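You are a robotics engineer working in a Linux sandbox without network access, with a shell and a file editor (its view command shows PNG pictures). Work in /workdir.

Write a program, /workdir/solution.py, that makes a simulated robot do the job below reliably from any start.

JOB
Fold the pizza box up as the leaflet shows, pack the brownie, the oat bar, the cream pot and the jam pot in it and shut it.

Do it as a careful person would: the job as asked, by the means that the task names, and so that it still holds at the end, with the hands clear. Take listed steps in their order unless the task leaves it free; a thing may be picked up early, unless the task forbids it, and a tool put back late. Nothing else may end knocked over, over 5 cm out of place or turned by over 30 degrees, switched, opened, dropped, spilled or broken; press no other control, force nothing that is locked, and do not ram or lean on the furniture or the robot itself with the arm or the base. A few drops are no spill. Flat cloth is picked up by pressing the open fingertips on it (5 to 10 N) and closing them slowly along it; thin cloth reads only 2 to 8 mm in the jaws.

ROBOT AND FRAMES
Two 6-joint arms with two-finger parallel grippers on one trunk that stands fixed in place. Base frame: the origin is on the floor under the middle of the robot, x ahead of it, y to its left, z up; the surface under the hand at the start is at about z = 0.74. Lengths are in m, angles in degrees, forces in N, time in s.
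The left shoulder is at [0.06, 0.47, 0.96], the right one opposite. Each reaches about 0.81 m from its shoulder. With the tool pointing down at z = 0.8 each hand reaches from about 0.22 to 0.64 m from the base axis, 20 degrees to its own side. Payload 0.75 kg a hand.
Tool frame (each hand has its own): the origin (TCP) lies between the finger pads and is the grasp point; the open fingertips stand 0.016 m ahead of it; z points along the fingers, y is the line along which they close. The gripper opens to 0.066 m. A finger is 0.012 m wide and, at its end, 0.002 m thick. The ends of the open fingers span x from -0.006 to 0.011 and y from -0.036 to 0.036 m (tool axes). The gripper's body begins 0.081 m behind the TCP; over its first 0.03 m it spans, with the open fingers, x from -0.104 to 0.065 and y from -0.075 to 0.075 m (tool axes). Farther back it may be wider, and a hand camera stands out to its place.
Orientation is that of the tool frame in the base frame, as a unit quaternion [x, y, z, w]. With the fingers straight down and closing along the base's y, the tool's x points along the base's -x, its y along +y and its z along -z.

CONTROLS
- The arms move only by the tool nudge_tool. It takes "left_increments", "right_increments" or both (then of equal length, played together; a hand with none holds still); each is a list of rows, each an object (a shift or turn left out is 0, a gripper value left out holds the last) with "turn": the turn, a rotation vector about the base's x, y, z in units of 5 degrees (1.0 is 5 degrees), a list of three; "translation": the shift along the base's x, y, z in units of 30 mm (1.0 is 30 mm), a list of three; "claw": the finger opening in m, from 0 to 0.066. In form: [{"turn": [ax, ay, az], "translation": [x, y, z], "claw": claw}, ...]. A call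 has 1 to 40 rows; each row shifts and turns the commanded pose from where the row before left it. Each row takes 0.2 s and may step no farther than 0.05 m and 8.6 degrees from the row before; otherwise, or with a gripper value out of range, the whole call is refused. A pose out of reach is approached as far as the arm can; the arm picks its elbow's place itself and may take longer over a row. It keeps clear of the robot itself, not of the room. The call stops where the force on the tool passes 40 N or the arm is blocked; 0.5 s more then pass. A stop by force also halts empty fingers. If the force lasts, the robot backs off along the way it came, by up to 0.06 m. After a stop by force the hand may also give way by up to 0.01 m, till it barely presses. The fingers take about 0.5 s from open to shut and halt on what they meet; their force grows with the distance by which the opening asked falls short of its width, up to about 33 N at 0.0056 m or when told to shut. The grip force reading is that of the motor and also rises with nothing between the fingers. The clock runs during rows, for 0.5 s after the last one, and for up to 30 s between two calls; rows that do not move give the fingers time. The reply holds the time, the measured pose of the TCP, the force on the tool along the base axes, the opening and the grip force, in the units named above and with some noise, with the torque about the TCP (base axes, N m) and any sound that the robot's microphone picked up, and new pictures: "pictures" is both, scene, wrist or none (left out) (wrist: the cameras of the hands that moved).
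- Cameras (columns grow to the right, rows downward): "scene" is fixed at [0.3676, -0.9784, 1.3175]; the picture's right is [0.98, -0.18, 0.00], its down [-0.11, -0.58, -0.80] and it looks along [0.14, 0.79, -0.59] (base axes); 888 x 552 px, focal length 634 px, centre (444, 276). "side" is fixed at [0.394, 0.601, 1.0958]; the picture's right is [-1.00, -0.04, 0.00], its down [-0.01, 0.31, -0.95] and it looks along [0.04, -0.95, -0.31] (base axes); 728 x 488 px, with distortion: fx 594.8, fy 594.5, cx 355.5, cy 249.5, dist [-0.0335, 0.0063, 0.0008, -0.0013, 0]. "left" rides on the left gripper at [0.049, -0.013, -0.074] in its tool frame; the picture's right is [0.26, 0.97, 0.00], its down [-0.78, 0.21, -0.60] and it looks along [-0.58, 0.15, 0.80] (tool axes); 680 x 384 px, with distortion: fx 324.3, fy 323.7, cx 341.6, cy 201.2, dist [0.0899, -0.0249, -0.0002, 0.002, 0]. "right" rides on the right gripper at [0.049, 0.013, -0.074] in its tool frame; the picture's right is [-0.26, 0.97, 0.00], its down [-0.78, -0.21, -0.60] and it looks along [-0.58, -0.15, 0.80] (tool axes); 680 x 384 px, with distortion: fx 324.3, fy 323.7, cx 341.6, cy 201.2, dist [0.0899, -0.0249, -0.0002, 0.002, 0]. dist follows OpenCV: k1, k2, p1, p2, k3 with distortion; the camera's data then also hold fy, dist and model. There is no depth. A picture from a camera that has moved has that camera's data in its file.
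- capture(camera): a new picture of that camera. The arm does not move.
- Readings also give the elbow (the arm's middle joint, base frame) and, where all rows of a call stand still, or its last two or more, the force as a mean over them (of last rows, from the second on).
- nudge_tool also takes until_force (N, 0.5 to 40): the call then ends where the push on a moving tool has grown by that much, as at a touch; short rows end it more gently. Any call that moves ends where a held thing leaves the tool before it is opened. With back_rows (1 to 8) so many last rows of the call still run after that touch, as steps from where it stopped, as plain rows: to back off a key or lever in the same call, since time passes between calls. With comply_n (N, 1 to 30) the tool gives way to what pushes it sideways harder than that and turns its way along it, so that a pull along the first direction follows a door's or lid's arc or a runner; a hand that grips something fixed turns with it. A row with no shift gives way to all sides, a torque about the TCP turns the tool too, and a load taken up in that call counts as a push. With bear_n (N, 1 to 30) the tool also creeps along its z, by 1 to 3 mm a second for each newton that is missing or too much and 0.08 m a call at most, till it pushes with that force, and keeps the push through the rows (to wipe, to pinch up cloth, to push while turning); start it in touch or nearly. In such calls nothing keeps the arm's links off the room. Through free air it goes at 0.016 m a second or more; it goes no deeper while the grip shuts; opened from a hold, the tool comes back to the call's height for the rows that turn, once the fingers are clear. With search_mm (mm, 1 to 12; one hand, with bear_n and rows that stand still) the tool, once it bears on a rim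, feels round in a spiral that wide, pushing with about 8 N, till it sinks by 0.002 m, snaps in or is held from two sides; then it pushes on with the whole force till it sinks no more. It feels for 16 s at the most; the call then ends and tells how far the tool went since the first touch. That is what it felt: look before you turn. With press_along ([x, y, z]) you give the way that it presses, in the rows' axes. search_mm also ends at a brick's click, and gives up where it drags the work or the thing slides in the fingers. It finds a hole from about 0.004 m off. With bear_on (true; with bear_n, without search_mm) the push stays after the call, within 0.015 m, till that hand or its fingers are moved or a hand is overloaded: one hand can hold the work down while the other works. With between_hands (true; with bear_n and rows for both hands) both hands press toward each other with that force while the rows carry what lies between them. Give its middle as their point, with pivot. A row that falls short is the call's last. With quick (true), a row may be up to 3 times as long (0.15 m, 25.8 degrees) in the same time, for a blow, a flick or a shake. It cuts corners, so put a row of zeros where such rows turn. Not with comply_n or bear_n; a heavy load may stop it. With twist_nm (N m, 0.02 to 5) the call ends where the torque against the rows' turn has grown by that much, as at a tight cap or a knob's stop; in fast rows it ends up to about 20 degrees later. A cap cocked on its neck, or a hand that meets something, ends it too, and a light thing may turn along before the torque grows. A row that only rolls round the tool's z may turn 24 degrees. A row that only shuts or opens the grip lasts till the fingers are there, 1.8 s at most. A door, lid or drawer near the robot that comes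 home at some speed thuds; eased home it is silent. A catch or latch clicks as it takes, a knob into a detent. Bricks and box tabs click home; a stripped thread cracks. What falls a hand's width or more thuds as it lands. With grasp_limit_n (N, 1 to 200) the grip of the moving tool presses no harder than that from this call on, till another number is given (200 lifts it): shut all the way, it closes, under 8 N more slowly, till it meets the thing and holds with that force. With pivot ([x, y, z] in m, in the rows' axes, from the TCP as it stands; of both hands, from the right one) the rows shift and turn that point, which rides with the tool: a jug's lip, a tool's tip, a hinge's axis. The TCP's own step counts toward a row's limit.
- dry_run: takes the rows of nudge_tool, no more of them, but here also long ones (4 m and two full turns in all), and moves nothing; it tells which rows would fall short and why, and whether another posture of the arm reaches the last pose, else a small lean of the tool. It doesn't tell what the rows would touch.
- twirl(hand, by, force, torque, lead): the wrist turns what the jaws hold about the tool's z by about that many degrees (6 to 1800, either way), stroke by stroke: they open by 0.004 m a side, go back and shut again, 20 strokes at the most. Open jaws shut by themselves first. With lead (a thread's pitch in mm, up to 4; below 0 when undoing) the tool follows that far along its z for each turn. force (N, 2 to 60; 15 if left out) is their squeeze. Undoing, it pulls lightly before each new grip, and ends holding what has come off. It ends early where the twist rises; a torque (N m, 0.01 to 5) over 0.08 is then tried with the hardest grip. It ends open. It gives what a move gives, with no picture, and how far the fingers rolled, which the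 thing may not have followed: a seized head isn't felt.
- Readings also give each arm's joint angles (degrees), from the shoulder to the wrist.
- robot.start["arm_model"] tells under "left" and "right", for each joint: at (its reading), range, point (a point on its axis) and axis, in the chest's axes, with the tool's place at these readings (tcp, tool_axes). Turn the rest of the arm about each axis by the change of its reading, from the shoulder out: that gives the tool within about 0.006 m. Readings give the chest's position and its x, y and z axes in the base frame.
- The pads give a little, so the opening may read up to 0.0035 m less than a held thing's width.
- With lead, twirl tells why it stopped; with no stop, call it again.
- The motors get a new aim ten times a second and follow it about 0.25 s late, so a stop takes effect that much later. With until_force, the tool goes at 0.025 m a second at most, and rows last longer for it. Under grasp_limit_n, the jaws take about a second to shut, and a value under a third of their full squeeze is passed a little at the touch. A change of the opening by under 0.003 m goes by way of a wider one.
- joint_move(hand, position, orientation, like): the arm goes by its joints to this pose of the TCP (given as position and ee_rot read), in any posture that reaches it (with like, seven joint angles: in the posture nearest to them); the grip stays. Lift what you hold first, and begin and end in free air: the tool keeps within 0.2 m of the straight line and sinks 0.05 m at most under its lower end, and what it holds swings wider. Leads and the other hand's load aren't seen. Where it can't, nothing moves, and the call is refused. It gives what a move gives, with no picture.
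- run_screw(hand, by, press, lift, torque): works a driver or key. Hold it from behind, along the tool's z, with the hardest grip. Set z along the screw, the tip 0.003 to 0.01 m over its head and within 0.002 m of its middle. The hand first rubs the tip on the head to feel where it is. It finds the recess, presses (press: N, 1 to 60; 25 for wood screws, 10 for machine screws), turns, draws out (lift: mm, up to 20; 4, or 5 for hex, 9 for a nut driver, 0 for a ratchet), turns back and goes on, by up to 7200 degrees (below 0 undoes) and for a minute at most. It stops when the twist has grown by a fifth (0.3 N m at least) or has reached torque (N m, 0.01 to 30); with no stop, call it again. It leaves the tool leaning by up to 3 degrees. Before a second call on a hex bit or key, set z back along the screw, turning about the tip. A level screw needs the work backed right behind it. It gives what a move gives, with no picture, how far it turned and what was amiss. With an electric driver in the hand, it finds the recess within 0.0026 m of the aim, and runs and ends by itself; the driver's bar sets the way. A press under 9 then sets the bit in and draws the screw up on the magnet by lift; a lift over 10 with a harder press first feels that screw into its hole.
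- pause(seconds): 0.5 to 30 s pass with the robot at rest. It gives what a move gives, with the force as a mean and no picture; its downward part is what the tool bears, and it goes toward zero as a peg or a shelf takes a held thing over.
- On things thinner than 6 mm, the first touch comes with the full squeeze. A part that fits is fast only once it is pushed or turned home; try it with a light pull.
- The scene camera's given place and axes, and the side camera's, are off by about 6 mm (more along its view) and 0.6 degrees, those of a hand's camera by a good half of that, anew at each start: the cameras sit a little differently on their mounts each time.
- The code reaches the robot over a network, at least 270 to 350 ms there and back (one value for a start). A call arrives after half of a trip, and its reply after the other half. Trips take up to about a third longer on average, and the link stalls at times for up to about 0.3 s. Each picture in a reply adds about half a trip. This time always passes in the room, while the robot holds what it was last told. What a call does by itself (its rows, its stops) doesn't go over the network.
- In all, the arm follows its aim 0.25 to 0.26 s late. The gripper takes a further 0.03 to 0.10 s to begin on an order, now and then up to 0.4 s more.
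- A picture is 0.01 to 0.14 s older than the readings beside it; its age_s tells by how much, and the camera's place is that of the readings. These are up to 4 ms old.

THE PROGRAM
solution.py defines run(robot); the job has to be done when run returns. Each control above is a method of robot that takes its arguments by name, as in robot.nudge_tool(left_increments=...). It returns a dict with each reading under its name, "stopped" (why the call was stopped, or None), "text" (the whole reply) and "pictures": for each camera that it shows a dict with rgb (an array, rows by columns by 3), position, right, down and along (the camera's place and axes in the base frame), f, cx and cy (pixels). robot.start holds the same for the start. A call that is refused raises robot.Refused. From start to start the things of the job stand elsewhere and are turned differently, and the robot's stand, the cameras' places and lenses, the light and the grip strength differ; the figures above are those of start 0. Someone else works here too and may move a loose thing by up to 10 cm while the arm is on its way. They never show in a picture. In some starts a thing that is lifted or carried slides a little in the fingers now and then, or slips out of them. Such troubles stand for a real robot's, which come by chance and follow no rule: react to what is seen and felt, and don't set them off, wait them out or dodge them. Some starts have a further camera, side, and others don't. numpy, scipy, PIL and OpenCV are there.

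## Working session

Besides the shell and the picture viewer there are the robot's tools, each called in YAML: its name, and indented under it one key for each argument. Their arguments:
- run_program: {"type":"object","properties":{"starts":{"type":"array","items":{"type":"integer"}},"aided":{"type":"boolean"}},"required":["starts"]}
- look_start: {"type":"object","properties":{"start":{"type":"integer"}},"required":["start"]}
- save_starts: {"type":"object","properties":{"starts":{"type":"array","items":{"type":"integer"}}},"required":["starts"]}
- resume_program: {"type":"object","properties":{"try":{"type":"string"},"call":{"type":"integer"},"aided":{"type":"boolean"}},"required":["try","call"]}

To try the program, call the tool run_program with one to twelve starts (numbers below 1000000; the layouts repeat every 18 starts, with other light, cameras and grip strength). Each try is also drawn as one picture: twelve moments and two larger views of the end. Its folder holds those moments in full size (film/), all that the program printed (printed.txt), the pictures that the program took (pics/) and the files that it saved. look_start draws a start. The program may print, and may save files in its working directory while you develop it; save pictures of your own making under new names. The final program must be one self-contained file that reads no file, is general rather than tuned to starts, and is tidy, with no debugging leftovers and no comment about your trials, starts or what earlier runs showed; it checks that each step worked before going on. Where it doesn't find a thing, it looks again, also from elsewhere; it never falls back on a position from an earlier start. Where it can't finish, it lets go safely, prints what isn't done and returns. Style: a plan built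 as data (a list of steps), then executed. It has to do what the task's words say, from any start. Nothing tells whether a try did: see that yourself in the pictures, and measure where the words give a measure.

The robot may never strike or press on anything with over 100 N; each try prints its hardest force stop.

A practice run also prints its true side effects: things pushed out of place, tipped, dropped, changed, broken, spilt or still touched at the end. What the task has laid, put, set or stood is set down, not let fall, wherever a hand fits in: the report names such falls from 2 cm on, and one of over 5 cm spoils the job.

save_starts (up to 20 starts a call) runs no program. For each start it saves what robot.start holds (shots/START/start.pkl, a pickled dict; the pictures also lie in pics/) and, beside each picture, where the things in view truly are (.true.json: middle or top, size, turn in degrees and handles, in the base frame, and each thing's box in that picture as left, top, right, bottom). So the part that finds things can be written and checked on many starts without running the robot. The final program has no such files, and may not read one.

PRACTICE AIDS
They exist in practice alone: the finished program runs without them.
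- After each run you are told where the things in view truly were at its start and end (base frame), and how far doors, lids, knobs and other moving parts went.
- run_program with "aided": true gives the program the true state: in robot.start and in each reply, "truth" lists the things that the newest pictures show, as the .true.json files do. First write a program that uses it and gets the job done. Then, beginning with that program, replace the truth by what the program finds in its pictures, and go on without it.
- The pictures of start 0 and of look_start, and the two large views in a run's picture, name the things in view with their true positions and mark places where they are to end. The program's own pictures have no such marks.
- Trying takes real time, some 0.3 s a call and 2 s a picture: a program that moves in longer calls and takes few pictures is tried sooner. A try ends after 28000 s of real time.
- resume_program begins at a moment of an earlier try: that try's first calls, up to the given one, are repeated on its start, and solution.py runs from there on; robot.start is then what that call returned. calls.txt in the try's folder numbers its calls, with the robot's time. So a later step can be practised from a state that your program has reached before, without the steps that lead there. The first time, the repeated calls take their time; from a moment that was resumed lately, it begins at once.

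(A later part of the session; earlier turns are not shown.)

```bash
cd /workdir/dev; cat src/m4_job.py src/m5_fold.py
```

```text
class Job(Cell):
    """The robot at work on the box."""

    def __init__(self, robot):
        super().__init__(robot)
        self.snacks, self.edge, self.station = snacks(), None, None

    def look(self, ranges=None, shift=6):
        """See where the box lies, and how the creases named stand within their ranges."""
        sight, ranges = self.sight, ranges or {}
        cameras = ['scene', 'right'] if sight.angles['back wall'] < 15 else ['right']
        for attempt in range(4):
            pictures = [self.picture(camera) for camera in cameras]
            if sight.observe(pictures, ranges, shift):
                return
            if sight.find_box(pictures[0], 130, 36, ~sight.moved(ranges).any(1)) and sight.observe(pictures, ranges, 3):
                return
            self.overlook(*[(0, 0), (60, -30), (-40, 30), (0, 0)][attempt])
        raise Trouble('the box cannot be made out')

    def overlook(self, along=0, azimuth=0):
        """Bring the right hand's camera over the box, high enough to clear a lid that stands up."""
        box = self.sight.box
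        self.right.travel(self.right.facing(box([0, along, 0]), box.R @ down(azimuth), 350, ABOVE_TIPS), claw=OPEN, height=1000 * (self.sight.angles['back wall'] > 15))

    def clear_way(self, arm):
        (self.left if arm is self.right else self.right).park()

    def look_down(self, ranges=None, shift=3):
        self.clear_way(self.right)
        self.overlook()
        self.look(ranges, shift)

    def hover(self, place, claw=OPEN):
        """Bring the right hand to a pose that goes with the box, and look; again if the box has been moved meanwhile."""
        for _ in range(3):
            pose = place()
            if np.linalg.norm(self.right.goal.p - pose.p) < 25 and np.linalg.norm(rotvec(self.right.goal.R @ pose.R.T)) < 8:
                return
            self.right.travel(pose, claw=claw)
            self.look(shift=2)
        raise Trouble('the box does not stay in its place')


VIEWS = {'right': [((0, 40), 0, (0, 0), 280), ((0, -80), 70, (0, 20), 200), ((0, 200), -70, (20, 0), 210), ((0, 130), 20, (0, -35), 200)],
         'left': [((0, -60), -70, (0, 0), 360), ((0, -100), -120, (20, 0), 280), ((0, -100), -10, (25, 0), 260), ((0, -80), -60, (20, 15), 290)]}


def table_edge(sight, picture):
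    """How far ahead the table's near edge lies: where its wood begins, to the right of the robot's middle."""
    xs, ys = np.meshgrid(np.arange(120, 420, 4), np.arange(-600, 100, 10))
    pixels = picture.project(sight.eye(picture).inv()(np.dstack([xs, ys, np.full(xs.shape, sight.box.p[2])])))
    u, v = np.moveaxis(np.clip(pixels, 0, picture.size - 1).astype(int), -1, 0)
    red, _, blue = np.moveaxis(cv2.blur(picture.rgb, (3, 3))[v, u].astype(float), -1, 0)
    wood = picture.shows(pixels) & (red > 1.45 * blue + 10) & (red > 0.3 * picture.bright)
    share = wood.mean(0)
    return xs[0, np.argmax(share > 0.35 * share.max())]


def card_share(job, picture, points):
    """At what share of these points, given in the box frame, a picture shows white card."""
    job.sight.mask_fingers(picture)
    pixels = picture.project((job.sight.eye(picture).inv() @ job.sight.box)(points))
    u, v = pixels[picture.shows(pixels)].astype(int).T
    light, _, yellow = against_wood(picture.rgb)[v, u].T
    return np.mean((light > -0.7) & (yellow < -0.17)) if len(u) else 0


def survey(job):
    """Find the blank, and learn the right arm's errors from pictures of it taken in several postures."""
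    sight, arm = job.sight, job.right
    job.left.park()
    for spot in ([330, -420, 1020], [300, -150, 1050], [350, -600, 1000]):
        arm.travel(Pose(spot, down(180)))
        scene = job.picture('scene')
        if sight.find_box(scene, 190, 54):
            break
    else:
        raise Trouble('the blank is not to be seen')
    job.edge = table_edge(sight, scene)
    calibrate(job, job.right)


def calibrate(job, arm):
    """Learn an arm's errors from pictures of the blank taken in several postures."""
    sight = job.sight
    for target, azimuth, lean, distance in VIEWS[arm.name]:
        arm.travel(arm.facing(sight.box([*target, 0]), sight.box.R @ turn([*lean, 0], 1) @ down(azimuth), distance))
        picture = job.picture(arm.name)
        sight.see_fingers(picture)
        if not sight.update(picture):
            job.look(shift=20)
FRONT = 'front wall', 'wall top', 'inner wall'
SIDES = 'right side', 'left side'
# For each flap: its length from the crease, where along the crease the hand takes it, and how far the hand may lean.
FLAPS = {'right side': (43.3, 0, 42), 'left side': (43.3, 0, 42), 'wall top': (47.7, 0, 42), 'front wall': (44.6, 0, 42),
         'right lid wing': (35.8, 236, 39), 'left lid wing': (35.8, -236, 39), 'lid flap': (33.4, 0, 39)}


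def wrench(force, lever, torque=0):
    return np.r_[force, np.cross(lever, force) + torque]


def in_steps(openings):
    """These openings, ending at the last one, with no change of under 3 mm."""
    steps = [openings[-1]]
    for opening in openings[-2::-1]:
        steps.append(opening if opening - steps[-1] > 3.2 else steps[-1])
    return steps[::-1]


class Section:
    """A cut across a crease, for the right hand to work in: u runs outward from the crease, v up from the table.
    The inner fingertip is the pin that holds the card down; the hand's lean is toward it."""

    def __init__(self, job, name):
        self.job, self.arm, self.name = job, job.right, name
        self.length, self.along, self.most = FLAPS[name]
        self.side = self.arm.easier(self.trial)

    def trial(self, side):
        self.side = side
        return [self.pose((-10, 4), lean, 50) for lean in (0, self.most)]

    @property
    def frame(self):
        panel = PANELS[self.name]
        R = np.array([panel.out, np.cross(Z, panel.out), Z]).T
        return self.job.sight.box @ Pose(panel.crease * [1, 1, 0] + self.along * R[:, 1], R)

    def pose(self, pin, lean, opening):
        R = turn(-Y, lean)
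        return self.frame @ Pose(vec(pin[0], 0, pin[1]) + R[:, 0] * opening / 2, R @ down(90 * self.side))

    def astride(self, angle, radius):
        """The pose with the fingers either side of the flap, reaching to that radius."""
        R = turn(-Y, angle - 90)
        return self.frame @ Pose(2.5 * Z + R[:, 2] * radius, R @ down(90 * self.side))

    def push(self, pose, at, press, inward=0, moment=0):
        frame = self.frame
        return wrench(frame.R @ vec(-inward, 0, -press), frame([at[0], 0, at[1]]) - pose.p, -moment * frame.R[:, 1])

    def tips(self):
        """Where the inner and the outer fingertip are."""
        now = self.frame.inv() @ self.arm.pose
        half = now.R[:, 1] * np.sign(now.R[0, 1]) * self.arm.width / 2
        return (now.p - half)[::2], (now.p + half)[::2]

    def outer_face(self, angle, radius):
        c, s = np.cos(np.radians(angle)), np.sin(np.radians(angle))
        return np.multiply.outer(radius, [c, s]) + CARD / 2 * vec(s, 1 - c)

    def opening(self, angle, inside, lean):
        """The opening at which the outer finger touches the flap."""
        c, s = np.cos(np.radians(lean)), np.sin(np.radians(lean))
        points = self.outer_face(angle, np.linspace(0, self.length, 60)) - [-inside, CARD]
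        depth = points @ [-s, c]
        return (points @ [c, s] - 0.087 * depth)[depth >= min(0, depth.max())].max()

    def descend(self, pose, wide=0):
        out = wide * self.frame.R[:, 0]
        self.arm.move(pose + 62 * Z + out, pose + 30 * Z + out, pose + 13 * Z, step=15)
        self.arm.settle(pose + 6 * Z, tries=2)
        self.arm.move(pose + 0.5 * Z, step=4, free=False)

    def bear(self, pin, lean, opening, press, inward=0, at=None, **options):
        pose = self.pose(pin, lean, opening)
        return self.arm.move(pose, push=self.push(pose, at or pin, press, inward), free=False, **options)


def prise(cut, inside):
    """Get the outer fingertip below the edge of a flap that lies flat: lift the edge a little by friction, let go,
    and use the gap that the crease leaves. Returns the pin's place and the lean with both fingertips down."""
    arm, pin = cut.arm, (-inside, CARD)
    cut.descend(cut.pose((-inside, 5), -4.3, OPEN))
    cut.bear((-inside, 5), -4.3, OPEN, 16, at=(OPEN - inside, 0), wait=2)
    table = cut.tips()[1][1]
    cut.bear(pin, -0.7, OPEN, 22, wait=1)
    card = cut.tips()[0][1]
    pin, opening = (-inside, card), inside + cut.length - 2.5
    level = -np.degrees((card - table) / opening)
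    cut.bear(pin, level, OPEN, 24, wait=2)
    cut.bear(pin, level, opening, 24, claw=opening - 14, wait=5, grasp_limit_n=8)
    opening = arm.width
    wide = min(OPEN, opening + 4)
    cut.bear(pin, level + 3.2 * cut.length / opening, opening, 24)
    cut.bear(pin, level + 3.2 * cut.length / opening, wide, 24, claw=wide, wait=2)
    cut.bear(pin, level, wide, 24, wait=1)
    return pin, level, opening


def bite(cut, inside, start, end):
    """Fold a flap from one angle to another with one hand: the pin holds the card, the outer finger takes
    the flap's edge, and the hand leans and shuts so as to follow it."""
    job, arm = cut.job, cut.arm
    most = min(cut.most, np.degrees(np.arcsin(min(1, 23 / inside))))
    press, inward = (24, 5) if start < 45 else (21, 3)
    if start == 0 and cut.name != 'front wall':
        pin, level, opening = prise(cut, inside)
    else:
        pin, level, opening = (-inside, 3.4), -2 if start < 12 else -0.5, cut.opening(start, inside, 0) - 1
        cut.descend(cut.pose(pin, level, OPEN), 9 if start < 12 and cut.name == 'front wall' else 0)
        cut.bear(pin, level, OPEN, press, wait=2)
    if start < 25:
        cut.bear(pin, level, opening, press, inward, claw=opening - 13, wait=3, grasp_limit_n=11)
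        if start < 12 and cut.name != 'front wall':
            inside = arm.width + 2 - cut.length
    angles = np.linspace(start, end, int((end - start) / 5) + 2)[1:]
    rising = np.minimum(most, level + 0.96 * cut.length / (cut.length + min(inside, 18)) * (angles - start))
    flat = [np.degrees(np.arctan2(*(cut.outer_face(angle, cut.length - 11) - pin)[::-1])) for angle in angles]
    leans = np.where(angles > 135, np.minimum(rising, flat), rising)
    openings = np.array([cut.opening(angle, inside, lean) - 1 for angle, lean in zip(angles, leans)])
    short = np.maximum(np.interp(rising, [8, 25], [7, 0.5 if start >= 12 else 7]), np.interp(angles, [90, 115, 150, 165], [0, 2.5, 2.5, 0]))
    claws = np.array(in_steps([arm.claw, *(openings - short)])[1:])
    for part, grip in ((rising <= 10, 10), ((rising > 10) & (rising <= 24), 7), ((rising > 24) & (rising < most), 4), (rising >= most, 7)):
        if part.any():
            path, lean = [cut.pose(pin, *stage) for stage in zip(leans[part], openings[part])], leans[part][-1]
            reply = arm.move(*path, claw=claws[part], push=cut.push(path[-1], pin, press, inward, 100 + 3 * lean), free=False, grasp_limit_n=grip, wait=2 * part[-1])
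            if reply['stopped']:
                break
    else:
        job.call('pause', seconds=8 if end > 100 else 2)
    if lean < most and end > 135:
        lean = most
        arm.move(cut.pose(pin, lean, arm.width), push=cut.push(arm.goal, pin, press), free=False, spin=4)
    wide = min(OPEN, max(arm.width + 12, cut.opening(0.62 * (end - 13.5), inside, lean) + 8))
    openings = np.linspace(arm.width, wide, max(2, int((wide - arm.width) / 5)) + 1)[1:]
    path = [arm.goal] * 3 + [cut.pose(pin, lean, opening) for opening in openings]
    arm.move(*path, claw=[arm.claw] * 3 + [*openings], push=cut.push(arm.goal, pin, 13), free=False, grasp_limit_n=5)
    arm.move(arm.goal, arm.goal + 3 * Z, arm.goal + 45 * turn(-cut.frame.R[:, 1], lean / 2) @ Z, cut.pose((-25, 85), 0, OPEN), claw=[wide] * 3 + [OPEN], grasp_limit_n=200)


def see_bent(job, name, start, end, others):
    """See where a crease has come to rest after being bent from start to end; others are the ranges of creases that moved with it."""
    rest = max(start, 0.62 * (end - 13.5) + 3)
    job.sight.doubt(folds={name: (rest, 1)})
    job.look({name: (start - 6, rest + 17), **others}, 10)
    if start > 0 and job.sight.angles[name] < start - 2:
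        job.look({name: (-2, start + 6)}, 2)


def fold(job, name, least, most):
    """Fold a flap, over to most at the farthest, till it stays at least so far up by itself."""
    sight = job.sight
    for _ in range(9):
        if sight.angles[name] >= least:
            return
        keep_station(job)
        cut = Section(job, name)
        job.hover(lambda: cut.pose((-25, 85), 0, OPEN))
        start = sight.angles[name] * (sight.angles[name] > 9)
        u, v = cut.outer_face(start, cut.length)
        inside = 4.5 if name == 'front wall' and start < 12 else min(22 if start < 12 else 46, 60.5 - u + 0.087 * v)
        rolled = start + 42 * (1 + min(inside, 18) / cut.length) + 4
        end = min(most, rolled if rolled < 80 else 130 if inside < 30 else 180)
        bite(cut, inside, start, end)
        if name in SIDES and end > 100:
            sight.doubt(folds={ear: (-9, 4) for ear in NAMES if PANELS[ear].parent == name})
        if name == 'wall top':
            sight.doubt(folds={'inner wall': (2, 2)})
        see_bent(job, name, start, end, {side: (70, 90) for side in SIDES if name == 'front wall'})
    raise Trouble(f'the {name} does not stay up')


def swing_ear(job, name, start, end):
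    """Turn an ear about its upright crease: the pin stands where the ear is to go, and the outer finger brings it there."""
    sight, arm = job.sight, job.right
    inward, back = -X * (1 if 'right' in name else -1), Y * (1 if 'front' in name else -1)
    hinge = -86.5 * inward - 88 * back
    top = hinge - 40 * np.cos(np.radians(sight.angles[PANELS[name].parent])) * inward

    def way(angle):
        return np.sin(np.radians(angle)) * inward - np.cos(np.radians(angle)) * back

    tilt, radius, beyond = (30, 42, 7) if end > 135 else (0, 36, 10)
    pin = hinge + radius * way(end + beyond) + (4 + tilt / 15) * Z
    angles, grips = np.linspace(start, end, 15), []
    for angle in angles:
        face = way(angle - 90)
        touch = top + (hinge - top) * min(1, max(0, (angle - 70) / 67)) + (radius - 6 + 6 * max(0, angle) / end) * way(angle) + 1.5 * face + pin * Z
        touch = touch + face * (12 - tilt / 5) * abs(np.cross(unit(touch - pin), face)[2]) * min(1, (end - angle) / 30)
        span = np.linalg.norm(touch - pin)
        grips.append((unit(touch - pin), np.clip(span - 3.5 * min(1, span / 20), 3, OPEN)))
    ways, claws = [grip[0] for grip in grips], np.array(in_steps([grip[1] for grip in grips]))
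    first = unit(ways[0] + 0.25 * (claws[0] > 50 and not tilt) * way(start - 90))

    def pose(line, opening, side):
        R = turn(np.cross(line, Z), 4) @ turn(line, tilt * np.cross(back, inward)[2])
        return sight.box @ Pose(pin + R @ line * opening / 2, R @ down(np.degrees(np.arctan2(line[1], line[0])) + 90 * side))

    def press(at):
        return wrench(-12 * Z, sight.box(pin) - at.p)

    side = arm.easier(lambda s: [pose(ways[i], claws[i], s) for i in (0, 7, 14)])
    job.hover(lambda: pose(first, OPEN, side) + 75 * Z)
    landing = pose(first, OPEN, side)
    arm.move(landing + 60 * Z, landing + 13 * Z, step=15)
    arm.settle(landing + 6 * Z, tries=2)
    arm.move(landing + 0.5 * Z, step=4, free=False)
    arm.move(landing, wait=2, push=press(landing), free=False)
    path = [pose(line, opening, side) for line, opening in zip(ways, claws)]
    arm.move(*path, claw=claws, push=press(path[-1]), free=False, wait=1, spin=5)
    job.call('pause', seconds=6 if end > 100 else 1)
    last = max(1, np.sum(angles < 0.62 * end - 12) - 1)
    arm.move(*path[last:-1][::-1], claw=claws[last:-1][::-1], push=press(path[last]), free=False, wait=1)
    arm.move(arm.goal + 3 * Z, push=np.zeros(6), free=False)
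    arm.move(arm.goal + 65 * Z, arm.goal + 75 * Z, claw=[arm.claw, OPEN], step=15)


def fold_ear(job, name, least, most):
    """Turn an ear in, over to most at the farthest, till it stays at least so far in by itself."""
    wall = PANELS[name].parent
    for _ in range(5):
        start = job.sight.angles[name]
        if start >= least:
            return
        keep_station(job)
        end = 78 if start < 12 else 130 if start < 62 else most
        swing_ear(job, name, min(start, -22) if start < 12 else start - 6, end)
        see_bent(job, name, start, end, {wall: np.clip(job.sight.angles[wall] + vec(-10, 9), 70, 91)})
    raise Trouble(f'the {name} does not stay in')


def set_station(job, x, y, yaw, within=28):
    """Choose where the box is to lie for the next creases to be in good reach; x counts from the table's edge."""
    job.station = vec(max(job.edge + x, 400), y, yaw, within)
    keep_station(job)


def keep_station(job):
    """Slide the box by its right side to its station, if it has strayed."""
    sight, arm = job.sight, job.right
    if job.station is None:
        return
    target = Pose([*job.station[:2], sight.box.p[2]], turn(Z, job.station[2]))
    for _ in range(4):
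        if np.linalg.norm(target.p[:2] - sight.box.p[:2]) < job.station[3] and abs(wrap(sight['box'][3] - job.station[2])) < job.station[3] / 3.5:
            return
        cut = Section(job, 'right side')
        job.hover(lambda: cut.astride(90, 95))
        hold = cut.astride(sight.angles['right side'], 25)
        arm.move(hold + 40 * Z, hold, claw=30, step=10)
        arm.settle(hold)
        arm.move(arm.goal, claw=0, wait=3, free=False)
        arm.move(target @ sight.box.inv() @ hold, step=8, spin=3, free=False, wait=2)
        arm.move(arm.goal, claw=30, wait=3, free=False)
        sight.x[sight.index['box'][[0, 1, 3]]] = job.station[:3]
        arm.move(arm.goal + 40 * Z, cut.astride(90, 95), claw=[30, OPEN])
        job.look({'right side': sight.angles['right side'] + vec(-8, 8)}, 12)
    raise Trouble('the box does not slide along')


def straighten(job, name):
    """Set a side wall upright again after its ears have pushed it out."""
    sight, arm = job.sight, job.right
    if sight.angles[name] >= 85:
        return
    cut = Section(job, name)
    job.hover(lambda: cut.astride(90, 95))
    hold = cut.astride(sight.angles[name], 25)
    arm.move(hold + 40 * Z, hold, claw=30, step=10)
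    arm.move(arm.goal, claw=0, wait=3, free=False)
    arm.move(cut.astride(96, 24), spin=3, free=False, wait=3)
    arm.move(cut.astride(89, 25), cut.astride(89, 25), claw=[0, 30], spin=3, wait=3, free=False)
    arm.move(arm.goal + 40 * Z, cut.astride(90, 95), claw=[30, OPEN])
    job.look({name: (74, 96)})


def on_hook(wall, top, inner, radius):
    """A point on the inner wall's outer face, in the front wall's section."""
    return vec(0, CARD / 2) + 43.1 * polar(wall) + 7 * polar(wall + top) + radius * polar(wall + top + inner) + CARD / 2 * polar(wall + top + inner - 90)


def roll_over(cut):
    """Bring the inner wall over the ears with the inner finger, till the outer one can come down behind the front wall."""
    job, arm, opening = cut.job, cut.arm, 58
    start = wall, top, inner = [job.sight.angles[name] for name in FRONT]

    def behind(angles, clear=0):
        way = sum(angles)
        lean = np.interp(way, [150, 178, 189], [30, 0, -12])
        return cut.pose(on_hook(*angles, 40.7) - 9 * polar(max(way, 150)) + 2 * polar(lean) + clear * polar(60), lean, opening)

    job.hover(lambda: behind(start, 30), claw=opening)
    arm.move(behind(start, 30), behind(start, 8), step=12, claw=opening)
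    arm.settle(behind(start, 4))
    for angles in [(wall + 1, top + 12, 9), (62, top + 16, 10), (70, 80, 11), (80, 80, 13), (88, 82, 15), (91, 82, 16)]:
        if sum(angles) > sum(start):
            arm.move(behind(angles), step=4, wait=1)


def roll_down(cut):
    """With the outer finger behind the front wall, lead the inner wall down, pinch the two together and press the tabs home."""
    arm = cut.arm
    for inner, lean in [(3, -12), (13, -9), (23, -6), (35, -3), (47, 0)]:
        tip = on_hook(90, 96, inner, 33) - [2, 0]
        opening = (0.5 - tip[0]) / np.cos(np.radians(lean))
        for _ in range(3):
            if not arm.move(cut.pose(tip, lean, opening), claw=opening, step=3, wait=2)['stopped'] and cut.tips()[0][1] < tip[1] + 2.5:
                break
    for opening, height, lean in [(31, 5.5, 0), (26, 5.5, -2), (21, 5.5, -4), (17, 5.5, -4), (13, 5.5, -4), (13, 13, 0), (8, 13, 0)]:
        for _ in range(3):
            free = opening > 30
            if not arm.move(cut.pose((1.5 - opening, height), lean, opening), claw=opening - 2 * (not free), step=3, wait=2, free=free)['stopped']:
                break
    for press in (14, 22, 0):
        cut.bear((-7.4, 11), 0, 8.5, press, wait=3)
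    arm.move(arm.goal, claw=20, wait=3, free=False)
    arm.move(arm.goal + 60 * Z, cut.pose((-25, 85), 0, OPEN), claw=[20, OPEN], step=12)


def lock_front(job):
    """Roll the front wall over the ears and lock its tabs in the floor. Left unlocked, it would lean out over the table."""
    sight = job.sight
    for _ in range(4):
        for side in SIDES:
            straighten(job, side)
        cut = Section(job, 'front wall')
        roll_over(cut)
        roll_down(cut)
        sight.doubt(folds={'front wall': (89.5, 0.5), 'wall top': (81, 1), 'inner wall': (99, 1), 'right front ear': (88, 2), 'left front ear': (88, 2)})
        leaning = folded({**sight.angles, 'front wall': 55})['front wall'](np.mgrid[-70:71:7, -130:-115:3, 3:4].reshape(3, -1).T)
        if card_share(job, job.picture('right'), leaning) < 0.4:
            job.look({side: (84, 94) for side in SIDES})
            return
        sight.doubt(folds={'front wall': (50, 1), 'wall top': (55, 1), 'inner wall': (12, 1), 'right front ear': (84, 2), 'left front ear': (84, 2)})
        job.look({'front wall': (35, 75), 'wall top': (25, 75), 'inner wall': (-2, 70)}, 10)
        keep_station(job)
    raise Trouble('the tabs do not stay in their slots')
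```

```bash
cd /workdir/dev; cat src/m6_lid.py src/m7_a_snack.py src/m8_plan.py; cat x.py e.py cal.py
```

```text
def lid_pose(rise):
    """The lid's pose in the box frame, with its plane so far up from lying open: first the back wall turns, then the lid on it."""
    return folded({**dict.fromkeys(NAMES, 0), 'back wall': min(rise, 90), 'lid': max(0, rise - 90)})['lid']


def poke(job, y, z, opening=0):
    """The pose with the left hand's lower fingertip here, coming down from in front of the box."""
    return job.sight.box @ Pose(vec(10, y, z) + opening / 8 ** 0.5 * (Y + Z), turn(X, 45) @ down(0))


def face_front(job):
    """Bring the left hand in front of the box, and see where the box lies from there."""
    job.left.travel(poke(job, -130, 110), claw=OPEN)
    job.sight.doubt(2, 0.5)
    job.sight.update(job.picture('left'))


def hold_front(job):
    """Press on the front wall with the left hand, to keep the box down and in its place."""
    arm = job.left
    job.right.park()
    calibrate(job, arm)
    face_front(job)
    arm.move(poke(job, -101, 74), poke(job, -82.4, 53), claw=0, step=10)
    arm.settle(poke(job, -82.4, 51))
    arm.move(poke(job, -82.4, 44.6), push=wrench(-13 * Z, 0 * Z), wait=2, free=False)
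    job.sight.doubt(folds={'wall top': (90, 3), 'inner wall': (89, 3)})


def let_go(job):
    arm = job.left
    arm.move(arm.goal + 4 * Z, push=np.zeros(6), free=False, wait=1)
    arm.move(arm.goal + 20 * Z, poke(job, -150, 130), step=15)
    arm.park()


def lift_lid(job):
    """Lift the lid by its left wing, far enough for it to stay clear of the table."""
    sight, arm = job.sight, job.right

    def grip(rise):
        return sight.box @ Pose(lid_pose(rise)(vec(-80, 255, 20)), turn(X, min(0.4 * rise, 25)) @ down(-90))

    for _ in range(3):
        start = max(0, sight.angles['back wall'])
        job.hover(lambda: grip(start) + 80 * Z)
        arm.move(grip(start) + 35 * Z, grip(start), claw=30, step=12)
        arm.settle(grip(start))
        arm.move(arm.goal, claw=0, wait=5, free=False, grasp_limit_n=10)
        arm.move(*map(grip, np.arange(start + 3, 73, 3)), free=False, wait=10)
        arm.move(*map(grip, range(69, 29, -3)), free=False, wait=2)
        arm.move(arm.goal, claw=30, wait=3, free=False, grasp_limit_n=200)
        arm.move(arm.goal + 60 * Z, arm.goal + 100 * Z, claw=[30, OPEN])
        sight.doubt(folds={'lid': (0, 4), 'left lid wing': (92, 4)})
        job.look({'back wall': (0, 50)}, 3)
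        if sight.angles['back wall'] + sight.angles['lid'] > 12:
            return
    raise Trouble('the lid does not come up')


def behind_lid(job, rise, out=0):
    """The pose with the right fingertips on the lid's outside, near its far edge."""
    tilt = np.interp(rise, [90, 160], [45, 25])
    corner = 4.8 * abs(np.sin(np.radians(180 - rise - tilt)))
    return job.sight.box @ Pose(lid_pose(rise)(vec(0, np.interp(rise, [120, 160], [285, 255]) + out, -corner)), turn(X, -tilt) @ down(-90))


def push_lid(job, start, end, **options):
    job.right.move(*(behind_lid(job, rise) for rise in np.linspace(start, end, int(abs(end - start) / 3) + 2)[1:]), **options)


def swing_lid(job, end, **options):
    """Get behind the lid with the right hand and push it over."""
    start = np.clip(job.sight.angles['back wall'] + job.sight.angles['lid'] - 16, 8, 90)
    job.right.travel(behind_lid(job, start, 65), claw=44, height=1020)
    job.right.move(behind_lid(job, start), step=15)
    push_lid(job, start, end, **options)


def raise_lid(job):
    """Fold the back wall up against the ears, and let the lid come back to where it stands open by itself."""
    swing_lid(job, 125, wait=10)
    push_lid(job, 125, 50)
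    job.right.move(behind_lid(job, 50, 70))
    job.sight.doubt(folds={'back wall': (40, 1), 'lid': (12, 4), 'right back ear': (88, 3), 'left back ear': (88, 3)})
    job.overlook()
    job.look({'back wall': (20, 70)}, 3)


def tuck_flap(job):
    """Bring the lid down with the right hand and take it over with the left, one fingertip on the lid and one on its flap.
    Then, with the right hand standing behind the box as a stop, lead the flap down behind the front wall."""
    sight, right, left, opening = job.sight, job.right, job.left, 24

    def stop(back, z):
        return sight.box @ Pose([0, 105.4 + back, z], turn(X, -3) @ down(-90))

    for _ in range(3):
        face_front(job)
        left.move(poke(job, -126, 70), poke(job, -106, 33), poke(job, -97.5, 27), claw=0, step=12)
        left.settle(poke(job, -95.4, 27))
        swing_lid(job, 160)
        right.settle(behind_lid(job, 160))
        left.move(poke(job, -119, 44), poke(job, -129, 79), poke(job, -115, 105, opening), poke(job, -95, 97, opening), claw=[0, 0, opening, opening], step=12)
        left.settle(poke(job, -92, 95, opening))
        left.move(poke(job, -83, 87, opening), step=4)
        left.settle(poke(job, -83, 87, opening), tries=2)
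        right.move(right.goal + 25 * Z, stop(30, 95), stop(20, 25), stop(16, 6), step=20)
        right.settle(stop(0, 4))
        right.move(stop(0, 0), push=wrench(-18 * Z, 0 * Z), free=False, wait=2)
        for y, z in [(-80, 78), (-78, 68), (-78, 58), (-79, 49.5), (-86, 49.5)]:
            left.move(poke(job, y, z, opening), step=5)
            left.settle(poke(job, y, z, opening))
        right.move(right.goal + 3 * Z, push=np.zeros(6), free=False)
        right.move(stop(15, 20), stop(70, 50), stop(90, 130))
        if card_share(job, job.picture('left'), lid_pose(173)(np.mgrid[-70:71:7, 150:300:7, 0:1].reshape(3, -1).T)) > 0.7:
            return
        left.move(poke(job, -100, 62, opening), poke(job, -150, 130))
        sight.doubt(folds={'lid': (44, 5)})
        job.look_down({'back wall': (30, 80)}, 20)
    raise Trouble('the flap does not go in')


def press_lid(job):
    """Press the lid home, take both hands away and see that it stays shut."""
    sight, right, left = job.sight, job.right, job.left
    for _ in range(3):
        right.travel(behind_lid(job, 160) + 20 * Z, claw=44)
        right.move(behind_lid(job, 168), step=15)
        push_lid(job, 168, 178)
        right.settle(behind_lid(job, 178))
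        if left.claw < OPEN:
            left.move(poke(job, -100, 62, 24), poke(job, -135, 100, 24), poke(job, -150, 130), claw=[24, 24, OPEN], step=15)
            left.park()
        push_lid(job, 178, 181)
        right.settle(behind_lid(job, 181))
        right.move(right.goal + 10 * Z, right.goal + 60 * Z, step=10)
        sight.doubt(folds={'back wall': (87.5, 1.5), 'lid flap': (87, 3)})
        job.look_down({'lid': (40, 100)}, 6)
        if sight.angles['back wall'] + sight.angles['lid'] > 174:
            right.park()
            return
    raise Trouble('the lid does not stay shut')


def dark_brown(light, red, yellow):
    return ramp(light, -0.3, -0.6) * ramp(yellow, 0, -0.12) * np.interp(cv2.blur(red - 0.7 * yellow, (3, 3)), [0, 0.07, 0.3, 0.4], [0, 1, 1, 0])


def orange(light, red, yellow):
    return ramp(yellow, 0.09, 0.22) * ramp(red, -0.05, 0.05)


def bright_red(light, red, yellow):
    return cv2.morphologyEx(ramp(red - 0.7 * yellow, 0.22, 0.42), cv2.MORPH_CLOSE, np.ones((9, 9)))


def printed_white(light, red, yellow):
    ground = cv2.morphologyEx(light, cv2.MORPH_CLOSE, np.ones((7, 7)))
    white = ramp(cv2.dilate(yellow, np.ones((5, 5))), -0.08, -0.2) * ramp(red - 0.7 * yellow, 0.2, 0.1) * ramp(ground, -0.5, -0.25)
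    bluer = cv2.medianBlur(np.uint8(np.clip(128 + 80 * (red + yellow), 0, 255)), 13) / 80 - 1.6 - (red + yellow)
    return np.minimum(1, 12 * cv2.blur(np.float32(white * ramp(ground - light, 0.03, 0.12) * ramp(bluer, 0.02, 0.08)), (13, 13)))


class Snack:
    """A thing to pack: its size and colour, the turn that leaves it looking the same, and its spot in the box (x, y, azimuth)."""

    def __init__(self, name, size, colour, symmetry, spot):
        self.name, self.size, self.colour, self.symmetry, self.spot = name, vec(*size), colour, symmetry, spot
        self.round, self.pose = symmetry < 90, None

    def rim(self, yaw):
        if self.round:
            return self.size[0] / 2 * polar(np.arange(0, 360, 10)).T
        return (np.array([(1, 1), (-1, 1), (-1, -1), (1, -1)]) * self.size[:2] / 2) @ turn(Z, yaw)[:2, :2].T

    def stencils(self, yaw, foot):
        """Weights for the colour in and round its outline, and for the edges along its top, with its foot seen so far off."""
        def filled(points):
            mask = np.zeros((131, 131), np.uint8)
            cv2.fillConvexPoly(mask, cv2.convexHull(np.int32(np.round(16 * (points + 65)))), 255, cv2.LINE_AA, 4)
            return np.float32(mask) / 255

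        top = filled(self.rim(yaw))
        body = top if self.round else filled(np.vstack([self.rim(yaw), self.rim(yaw) + foot]))
        ring = cv2.dilate(body, np.ones((17, 17))) - body
        slope = slope_of(cv2.GaussianBlur(top, (0, 0), 0.8))
        return body / body.sum() - 0.7 * ring / ring.sum(), slope ** 2 / np.sum(np.abs(slope) ** 2)


def snacks():
    return {snack.name: snack for snack in [
        Snack('brownie', (52, 52, 24), dark_brown, 90, (-27, 41, 90)), Snack('oat bar', (75, 40, 20), orange, 180, (-30, -33, 90)),
        Snack('jam pot', (45, 45, 21), bright_red, 30, (32, -42, 90)), Snack('cream pot', (45, 45, 21), printed_white, 30, (42, 29, 0))]}


def slope_of(level):
    return (cv2.Sobel(level, cv2.CV_32F, 1, 0) + 1j * cv2.Sobel(level, cv2.CV_32F, 0, 1)) / 8


def match(sight, picture, snack, near, span, turns):
    """The score and the pose of the best fit of a snack standing within span of a pose, in a view laid out from above at 1 mm a pixel."""
    eye, centre = sight.eye(picture), near.p + snack.size[2] * Z
    ys, xs = np.mgrid[-span - 65:span + 66, -span - 65:span + 66]
    pixels = picture.project(eye.inv()(centre + np.dstack([xs, ys, 0 * xs])))
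    seen = np.float32(picture.shows(pixels))
    shades = cv2.split(cv2.remap(against_wood(picture.rgb), np.float32(pixels), None, cv2.INTER_LINEAR))
    colour = snack.colour(*shades) * seen
    slopes = [weight * slope_of(shade) for weight, shade in zip((1, 2, 2), shades)]
    edges = seen * sum(slope ** 2 for slope in slopes) / (sum(np.abs(slope) ** 2 for slope in slopes) + 0.02 ** 2)
    foot = (eye.p - centre)[:2] * snack.size[2] / (eye.p - near.p)[2]
    fits = []
    for yaw in rotvec(near.R)[2] + (vec(0) if snack.round else turns):
        area, rim = snack.stencils(yaw, foot)
        inside, along, across = (cv2.matchTemplate(np.float32(a), np.float32(b), cv2.TM_CCORR) for a, b in ((colour, area), (edges.real, rim.real), (edges.imag, rim.imag)))
        _, best, _, (u, v) = cv2.minMaxLoc(np.maximum(inside, 0) * (0.5 + np.maximum(along + across, 0)))
        fits.append((best, u - span, v - span, yaw))
    best, x, y, yaw = max(fits)
    return best, Pose(near.p + [x, y, 0], turn(Z, yaw))


def spot(sight, picture, snack, near, span):
    """Where a picture shows a snack standing within span of a pose; None if it does not."""
    sight.mask_fingers(picture)
    _, pose = match(sight, picture, snack, near, span, np.arange(0, snack.symmetry, 15) - snack.symmetry / 2)
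    score, pose = match(sight, picture, snack, pose, 12, np.arange(-12, 13, 2))
    snack.score = score
    return pose if score > 0.3 else None


PLAN = [
    (survey,),
    (fold, 'right side', 85, 156),
    (set_station, 105, -275, 170),
    (fold, 'left side', 83, 156),
    (fold_ear, 'right front ear', 62, 125),
    (fold_ear, 'left front ear', 62, 125),
    (fold_ear, 'right back ear', 84, 152),
    (fold_ear, 'left back ear', 84, 152),
    (fold, 'wall top', 44, 113),
    (fold, 'front wall', 47, 93),
    (lock_front,),
    (set_station, 95, -350, 198),
    (fold, 'right lid wing', 85, 158),
    (fold, 'left lid wing', 85, 158),
    (fold, 'lid flap', 62, 118),
    (set_station, 75, -205, 187, 14),
    (hold_front,),
    (lift_lid,),
    (raise_lid,),
    (let_go,),
    (pack, 'brownie'),
    (pack, 'oat bar'),
    (pack, 'jam pot'),
    (pack, 'cream pot'),
    (check_packing,),
    (tuck_flap,),
    (press_lid,)]


def roll_down(cut):
    """With the outer finger behind the front wall, lead the inner wall down, pinch the two together and press the tabs home."""
    arm, press = cut.arm, 5
    arm.move(cut.pose((-37, 41), -12, 51), cut.pose((-38, 40), -12, 44), claw=[51, 44], step=3, wait=1)
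    for height, lean, opening in [(34, -9, 39), (26, -5, 34), (17, 0, 28), (5, LEAN, 26)]:
        for _ in range(5):
            cut.bear((2 - opening, height), lean, opening, press, claw=0, grasp_limit_n=6, step=3, wait=1)
            high = cut.tips()[0][1] - height
            press = np.clip(press + 0.7 * high, 0, 26)
            if high < 3:
                break
    toggle(cut)


LEAN=7
def toggle(cut):
    arm=cut.arm
    def go(lean,press,out=0,**kw):
        low=max(6,-np.sin(np.radians(lean))*arm.width)
        cut.bear((2-arm.width,low),lean,arm.width-1,press,-out,claw=0,wait=4,spin=3,grasp_limit_n=200,**kw)
    cut.bear((-36,5),0,38,3,claw=38,wait=3,grasp_limit_n=200)
    go(7,-2); go(18,-2); go(6,-2)
    go(-14,10,0,at=(2,0)); go(-25,10,0,at=(2,0));  go(-25,10,0,at=(2,0)); go(-10,5); go(7,-2);  go(7,-2)
def main(robot):
    job=restore(robot,'080_start8',371); Dev.loud=3; tag('lock_')
    cut=Section(job,'front wall'); roll_over(cut); roll_down(cut)
```

```bash
cd /workdir/dev; cat src/m7_pack.py src/dev.py; cat mk.sh v.py lk.py
```

```text
TRAY = 5


def grip_at(place, azimuth, tilt):
    """The pose that holds a snack standing at this place, with the hand leaning toward its camera's side."""
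    return Pose(place + 7 * Z, turn(Z, azimuth) @ turn(Y, tilt) @ down(0))


def backed_off(grip):
    """The pose from which a hand's camera has what it is to grip in full view."""
    return grip @ Pose(-75 * Z)


def in_box(job, snack):
    return np.abs(job.sight.box.inv()(snack.pose.p)[:2]).max() < 70


def opening_for(job, snack):
    return min(OPEN, snack.size[1] + 10) if in_box(job, snack) else OPEN


def room(job, snack, grip):
    """How far the open fingers would stay from the other snacks and from the box's walls."""
    def fingers(height):
        return grip([(0, side * (opening_for(job, snack) / 2 + 2 + 0.5 * height), -height) for side in (1, -1)])

    beyond = np.abs(job.sight.box.inv()(fingers(36))[:, :2]).max(1) - 88
    gaps = [(np.abs(other.pose.inv()(fingers(15))) - other.size / 2)[:, :2].max(1) for other in job.snacks.values() if other.pose and other is not snack]
    return np.min([-beyond if in_box(job, snack) else beyond, *gaps])


def choose_grips(job, arm, snack, place, azimuths, tilts):
    """The most upright poses in which an arm can take a snack and set it down at a place."""
    def strain(pose):
        return abs(arm.solve(pose)[0][5])

    for tilt in tilts:
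        takes = [grip_at(snack.pose.p, rotvec(snack.pose.R)[2] + change, tilt) for change in range(0, 360, snack.symmetry)]
        leaves = [grip_at(place, azimuth, tilt) for azimuth in azimuths]
        takes, leaves = ([pose for pose in poses if all(map(arm.reaches, (pose, pose + 60 * Z, backed_off(pose))))] for poses in (takes, leaves))
        if takes and leaves:
            return min(takes, key=lambda pose: strain(pose) - 15 * min(8, room(job, snack, pose))), min(leaves, key=strain)
    return None


def relay(job):
    """A place on the table that both hands reach."""
    return vec(max(job.edge + 45, 320), -56, job.sight.box.p[2])


def next_move(job, snack):
    """The arm that takes a snack on, its two poses and how high it carries: the right into the box, or either to the relay."""
    box = job.sight.box
    grips = choose_grips(job, job.right, snack, box([*snack.spot[:2], CARD]), job.sight['box'][3] + snack.spot[2] + vec(0, 180), (0, 10))
    if grips:
        return job.right, *grips, 65
    for tilt in (0, 10, 20, 30, 40, 50):
        for arm, azimuths in ((job.left, (120, 90, 150)), (job.right, (240, 270, 210))):
            grips = choose_grips(job, arm, snack, relay(job), azimuths, [tilt])
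            if grips:
                return arm, *grips, 45
    raise Trouble(f'the {snack.name} is out of reach')


def search(job, snack):
    """Look for a snack from high up: over its last place, then all over the table. Notes the others that come into view."""
    sight, left, right = job.sight, job.left, job.right
    views = [(left, (470, 130)), (left, (470, 250)), (right, relay(job)[:2]), (right, sight.box.p[:2]), (left, (540, 0)), (left, (380, 60)), (left, (560, 200))]
    if snack.pose:
        views.insert(0, (left if snack.pose.p[1] > -20 else right, snack.pose.p[:2]))
    snack.pose = None
    for arm, place in views:
        point = vec(*place, sight.box.p[2] + TRAY)
        way = arm.chain.points[0] - point
        job.clear_way(arm)
        arm.travel(arm.facing(point, down(np.degrees(np.arctan2(way[1], way[0]))), 350, ABOVE_TIPS), claw=OPEN, height=950 * (arm is right))
        picture = job.picture(arm.name)
        for other in job.snacks.values():
            other.pose = other.pose or spot(sight, picture, other, Pose(point), 220)
        if snack.pose:
            return
    raise Trouble(f'the {snack.name} is not to be seen')


def see(job, arm, snack):
    """Look for a snack about its last place from where a hand is. False if it had to be looked for from elsewhere."""
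    pose = spot(job.sight, job.picture(arm.name), snack, snack.pose, 100)
    if pose:
        snack.pose = pose
    else:
        search(job, snack)
    return bool(pose)


def carry(job, arm, snack, take, leave, clear):
    """Pick a snack up and set it down; give up as soon as it is not in the fingers."""
    def held():
        return snack.size[1] - 14 < arm.width < snack.size[1] + 5

    height = job.sight.box.p[2] + clear
    arm.move(take + 45 * Z, take + 30 * Z, claw=opening_for(job, snack), step=15)
    arm.settle(take + 30 * Z)
    arm.move(take, step=8)
    arm.settle(take, tries=2)
    arm.move(arm.goal, claw=0, free=False, wait=6, grasp_limit_n=4)
    over, floor = Pose([*leave.p[:2], height], leave.R), leave.p[2] - 7
    for stage in [lambda: arm.move(Pose([*take.p[:2], height], take.R), step=12), lambda: arm.travel(over, height=0), lambda: arm.settle(over, 2),
                  lambda: arm.move(leave + 10 * Z, step=10), lambda: arm.settle(leave + 8 * Z, tries=2),
                  lambda: arm.move(leave, step=3, wait=1), lambda: arm.settle(leave, tries=1)]:
        if not held():
            floor = job.sight.box.p[2] + TRAY
            break
        stage()
    snack.pose = Pose([*arm.pose.p[:2], floor], leave.R @ take.R.T @ snack.pose.R)
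    arm.move(arm.goal, claw=min(OPEN, snack.size[1] + 9), free=False, wait=4, grasp_limit_n=200)
    arm.move(arm.goal + 35 * Z, backed_off(arm.goal), claw=[arm.claw, OPEN], step=15)


def packed(job, snack):
    """Whether a snack lies in its spot in the box, or elsewhere in it where the fingers do not get round it."""
    if not in_box(job, snack):
        return False
    astray = np.linalg.norm(job.sight.box.inv()(snack.pose.p)[:2] - snack.spot[:2])
    return astray < 16 or room(job, snack, next_move(job, snack)[1]) < 0


def pack(job, name):
    """Put a snack in its spot in the box."""
    snack = job.snacks[name]
    if not snack.pose:
        search(job, snack)
    for _ in range(10):
        if packed(job, snack):
            return
        if next_move(job, snack)[0] is job.right:
            job.look_down()
        arm, take, leave, clear = next_move(job, snack)
        job.clear_way(arm)
        arm.travel(backed_off(take), claw=OPEN, height=880)
        before = snack.pose
        if see(job, arm, snack):
            change = before.inv() @ snack.pose
            if np.linalg.norm(change.p) < 20 and np.linalg.norm(rotvec(change.R)) < 15:
                carry(job, arm, snack, snack.pose @ before.inv() @ take, leave, clear)
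                see(job, arm, snack)
    raise Trouble(f'the {name} does not get into the box')


def check_packing(job):
    """See that all the snacks are in the box, and pack again any that is not."""
    for name, snack in job.snacks.items():
        job.look_down()
        see(job, job.right, snack)
        pack(job, name)


import pickle, time, os, traceback
np.set_printoptions(precision=1, suppress=True, linewidth=220)
SH={'right side':'RS','left side':'LS','right front ear':'RFE','left front ear':'LFE','right back ear':'RBE','left back ear':'LBE','front wall':'FW','wall top':'WT','inner wall':'IW','back wall':'BW','right lid wing':'RW','left lid wing':'LW','lid flap':'LF'}
class Dev:
    log=[]; n=0; states={}; th={}; new={}; job=None; tag=''; loud=False; cut=None; show=(); split=0
Dev.say=print; Dev.last=['','']
def print(*a):
    t=' '.join(map(str,a)); Dev.last.append(t); open('dev.txt','a').write(t+'\n')
def _call(self, control, **kw):
    rep=Dev.call0(self,control,**kw); Dev.n+=1; Dev.job=self
    keep={k:v for k,v in rep.items() if k!='pictures'}
    if rep.get('pictures'): keep['pictures']={c:{**d,'rgb':cv2.imencode('.jpg',np.asarray(d['rgb']),[1,96,cv2.IMWRITE_JPEG_SAMPLING_FACTOR,cv2.IMWRITE_JPEG_SAMPLING_FACTOR_444])[1]} for c,d in rep['pictures'].items()}
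    Dev.log.append((Dev.tag,keep,(control,kw,(self.sight.x.copy(),self.sight.P.copy()) if rep.get('pictures') else None),Dev.n))
    Dev.new={t['name']:t for t in rep.get('truth',[])} if rep.get('pictures') else {}; Dev.th.update(Dev.new)
    return rep
Dev.call0=Cell.call; Cell.call=_call
def truth(name): return Dev.th.get('pizza box '+name,{}).get('now',np.nan)
def _send(self,rows,free,**kw):
    loud=Dev.loud==3 or (Dev.loud and not free and (Dev.loud==2 or 'grasp_limit_n' in kw))
    if loud and Dev.split and len(rows)>Dev.split:
        for i in range(0,len(rows),Dev.split):
            rep=_send(self,rows[i:i+Dev.split],free,**kw)
            if rep['stopped']: break
        return rep
    if loud: kw.setdefault('pictures','wrist')
    goal=self.goal; rep=Dev.send0(self,rows,free,**kw)
    extra=' | '.join(l for l in rep['text'].split('\n') if not l.startswith(('left','right','clock','chest','stopped','stops so','picture','truth')) and l.strip())[:150]
    if loud or rep["stopped"] or 'sound' in rep['text']:
        if Dev.cut and self.name=='right':
            a,b=Dev.cut.tips(); where=f"in{a} out{b} F={(self.reading('wrist_force')@Dev.cut.frame.R).round()} slid={self.job.sight.box.inv()(np.array(Dev.th['pizza box']['centre'])*1000)@PANELS[Dev.cut.name].out:.0f} q4={self.q[3]:.0f},{self.q[4]:.0f}"
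        else:
            B=self.job.sight.box; now=self.pose; where=f"p={B.inv()(now.p)} d={(now.p-goal.p)@B.R} dr={rotvec(now.R@goal.R.T)@B.R} F={(self.reading('wrist_force')@B.R).round()}"
        print(Dev.n,Dev.tag,self.name[0],where,f"w={self.width:.1f} g={self.reading('finger_force'):.0f}",(rep['stopped'] or '')[:80],extra,(' '.join(f'{SH.get(n,n)}={truth(n)}' for n in Dev.show) if Dev.show else tstr()) if rep.get('pictures') else '')
    return rep
Dev.send0=Arm.send; Arm.send=_send
def _sec(self,job,name):
    Dev.sec0(self,job,name); Dev.cut=self
Dev.sec0=Section.__init__; Section.__init__=_sec
def _look(self,ranges=None,shift=6):
    t=time.process_time(); n=Dev.n; Dev.look0(self,ranges,shift); S=self.sight
    b=Dev.th.get('pizza box'); err=f"box={S['box'][[0,1,3]].round()}"+(f" e={S['box'][:2]-np.array(b['centre'][:2])*1000}" if b else '')
    bad=' '.join(f'{SH.get(k,k)}={S.angles[k]:.0f}/{truth(k):.0f}' for k in NAMES if k in (ranges or {}) or abs(S.angles[k]-truth(k))>4)
    if ranges or Dev.n>n+2 or bad: print('  see',Dev.n,Dev.tag,'RETRY'*(Dev.n>n+2),bad,err,'t=%.0f'%self.reply['clock'])
    mark(self,None)
Dev.look0=Job.look; Job.look=_look
def _spot(sight,picture,snack,near,span):
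    pose=Dev.spot0(sight,picture,snack,near,span); t=Dev.th.get(snack.name); e=''
    if t and pose:
        c=1000*np.array(t['centre']); e=f"e={(pose.p-c)[:2]} eyaw={(rotvec(pose.R)[2]-t['yaw']+snack.symmetry/2)%snack.symmetry-snack.symmetry/2:.0f} z={c[2]:.0f} tilt={t['tilt']} inbox={sight.box.inv()(pose.p)[:2].round()}"
    print('  spot',Dev.n,Dev.tag,picture.camera[0],snack.name,span,'%.2f'%snack.score,pose and pose.p.round(),e); return pose
Dev.spot0=spot; spot=_spot
def _carry(job,arm,snack,take,leave,clear):
    print('  carry',Dev.n,arm.name,snack.name,'tilt %.0f'%np.degrees(np.arccos(-take.R[2,2])),'room %.0f'%room(job,snack,take),'t=%.0f'%job.reply['clock']); Dev.carry0(job,arm,snack,take,leave,clear)
Dev.carry0=carry; carry=_carry
def _share(job,picture,points):
    v=Dev.share0(job,picture,points); print('  share',Dev.n,Dev.tag,'%.2f'%v,tstr()); return v
Dev.share0=card_share; card_share=_share
def tstr():
    out=' '.join(f"{SH.get(n[10:],n[10:])}={t['now']:.0f}" for n,t in sorted(Dev.th.items()) if 'now' in t and abs(t['now'])>.5)
    if 'pizza box' in Dev.th:
        b=Dev.th['pizza box']; out+=f" box={np.array(b['centre'])*1000} {b['yaw']} tilt={b['tilt']}"
    return out
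def tag(t): Dev.tag=t
def snap(job,cam='scene'): return job.picture(cam)
def mark(job,name=''):
    S=job.sight
    Dev.states[Dev.n]=dict(x=S.x.copy(),P=S.P.copy(),reply={k:v for k,v in job.reply.items() if k!='pictures'},th=dict(Dev.th),
        extra={k:v for k,v in vars(job).items() if k not in('robot','reply','sight','left','right','snacks') and not callable(v)},
        snacks={k:v.pose and (v.pose.p,v.pose.R) for k,v in job.snacks.items()},
        arms={a.name:dict(slack=a.slack,claw=a.claw,q_goal=a.q_goal,load=a.load,goal=(a.goal.p,a.goal.R),aim=(a.aim.p,a.aim.R)) for a in(job.left,job.right)})
    if name is not None: print('MARK',Dev.n,name,'t=%.0f'%job.reply['clock'])
def restore(robot,run,n):
    import glob
    d=[f for f in sorted(glob.glob(f'/workdir/runs/{run}*/states.pkl'))][0]; Dev.states=pickle.load(open(d,'rb')); st=Dev.states[n]; Dev.states={k:v for k,v in Dev.states.items() if k<=n}
    class R:
        start={**st['reply'],**robot.start}
        def __getattr__(s,k): return getattr(robot,k)
    job=Job(R()); job.sight.x,job.sight.P=st['x'],st['P']; Dev.n=n; Dev.th=st['th']; vars(job).update(st['extra']); job.snacks=snacks()
    for k,v in st.get('snacks',{}).items(): job.snacks[k].pose=v and Pose(*v)
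    for a in(job.left,job.right):
        v=dict(st['arms'][a.name]); v['claw_sent']=v['claw']; v['goal']=Pose(*v['goal']); v['aim']=Pose(*v['aim']); vars(a).update(v)
    return job
def steps(job,plan,loud=()):
    for f,*args in plan:
        Dev.loud=3*(f.__name__ in loud)
        tag(' '.join([f.__name__[:5]]+[SH.get(a,a) for a in args[:1] if isinstance(a,str)])); Dev.cut=None; f(job,*args); mark(job,Dev.tag)
def run(robot):
    try: main(robot)
    except Trouble as e: print('TROUBLE',Dev.n,Dev.tag,e)
    except Exception: print('CRASH',Dev.n,Dev.tag,traceback.format_exc()[-900:])
    finally:
        snap(Dev.job)
        print('END',tstr()); os.rename('dev.txt','dev.log') if os.path.exists('dev.txt') else 0; Dev.say(Dev.last[-2][:250],Dev.last[-1][:200],sep='\n')
        Dev.log.append(('start',dict(robot.start),None,-1))
        pickle.dump(Dev.log,open('log.pkl','wb')); pickle.dump(Dev.states,open('states.pkl','wb'))


cd /workdir/dev; cat src/m*.py src/dev.py cal.py x.py e.py > ../solution.py; python -m py_compile ../solution.py
# usage: v.py run cols width  n:cam[:x0,y0,x1,y1] ...
import sys,glob
from util import *
r=sys.argv[1].split('_'); run=sorted(glob.glob(f'/workdir/runs/{int(r[0]):03d}_*'+(f'start{r[1]}' if r[1:] else '')))[0]; cols,w=int(sys.argv[2]),int(sys.argv[3])
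log=pickle.load(open(run+'/log.pkl','rb')); ims=[]
ent={e[3] if len(e)>3 else i+1:e for i,e in enumerate(log)}
for a in sys.argv[4:]:
    t=a.split(':'); cam={'r':'right','l':'left','s':'scene','d':'side'}[t[1]]
    ns=[int(t[0])] if '-' not in t[0] else range(int(t[0].split('-')[0]),int(t[0].split('-')[1])+1)
    for n in ns:
        if n not in ent or cam not in ent[n][1].get('pictures',{}): continue
        im=ent[n][1]['pictures'][cam]['rgb']; im=(im if im.ndim==3 else cv2.imdecode(im,1))[:,:,::-1]
        if len(t)>2: c=list(map(int,t[2].split(','))); im=im[c[1]:c[3],c[0]:c[2]]
        im=(255*(im/255.)**.8).astype(np.uint8)
        im=cv2.resize(im,(w,int(im.shape[0]*w/im.shape[1])),interpolation=cv2.INTER_AREA if w<im.shape[1] else cv2.INTER_CUBIC)
        cv2.putText(im,f'{n} {ent[n][0]}',(4,16),0,.55,(0,0,255),2); ims.append(im)
h=max(i.shape[0] for i in ims); ims=[np.pad(i,((0,h-i.shape[0]),(0,0),(0,0))) for i in ims]
while len(ims)%cols: ims.append(np.zeros_like(ims[0]))
cv2.imwrite('/workdir/dev/a.png',np.vstack([np.hstack(ims[r:r+cols]) for r in range(0,len(ims),cols)]))
import sys,re
for rn in sys.argv[1:]:
    print('==',rn)
    for l in open(f'/workdir/runs/{rn}/dev.log'):
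        if ' lock_' not in l: continue
        m=re.match(r'(\d+) lock_ r (in\[.*?\]) (out\[.*?\]) F=(\[.*?\]) slid=(\S+) q4=\S+ (w=\S+ g=\S+)(.*)',l)
        g=lambda k:(re.search(r'\b'+k+r'=(-?\d+)',l) or [0,'0'])[1]
        if m:
            if float(m[2][3:-1].split()[1])>78 or abs(float(m[5]))>60: continue
            f=lambda s:','.join('%.0f'%float(x) for x in s[s.index('[')+1:-1].split())
            print(m[1],f(m[2]),f(m[3]),'F',f(m[4]),'s'+m[5],m[6].replace('=',''),'|',g('FW'),g('WT'),g('IW'),'e',g('RFE'),g('LFE'),'s',g('RS'),g('LS'),'STOP'*('stopped' in l),'click'*l.count('click'))
        elif 'share' in l: print(l[:30])
```

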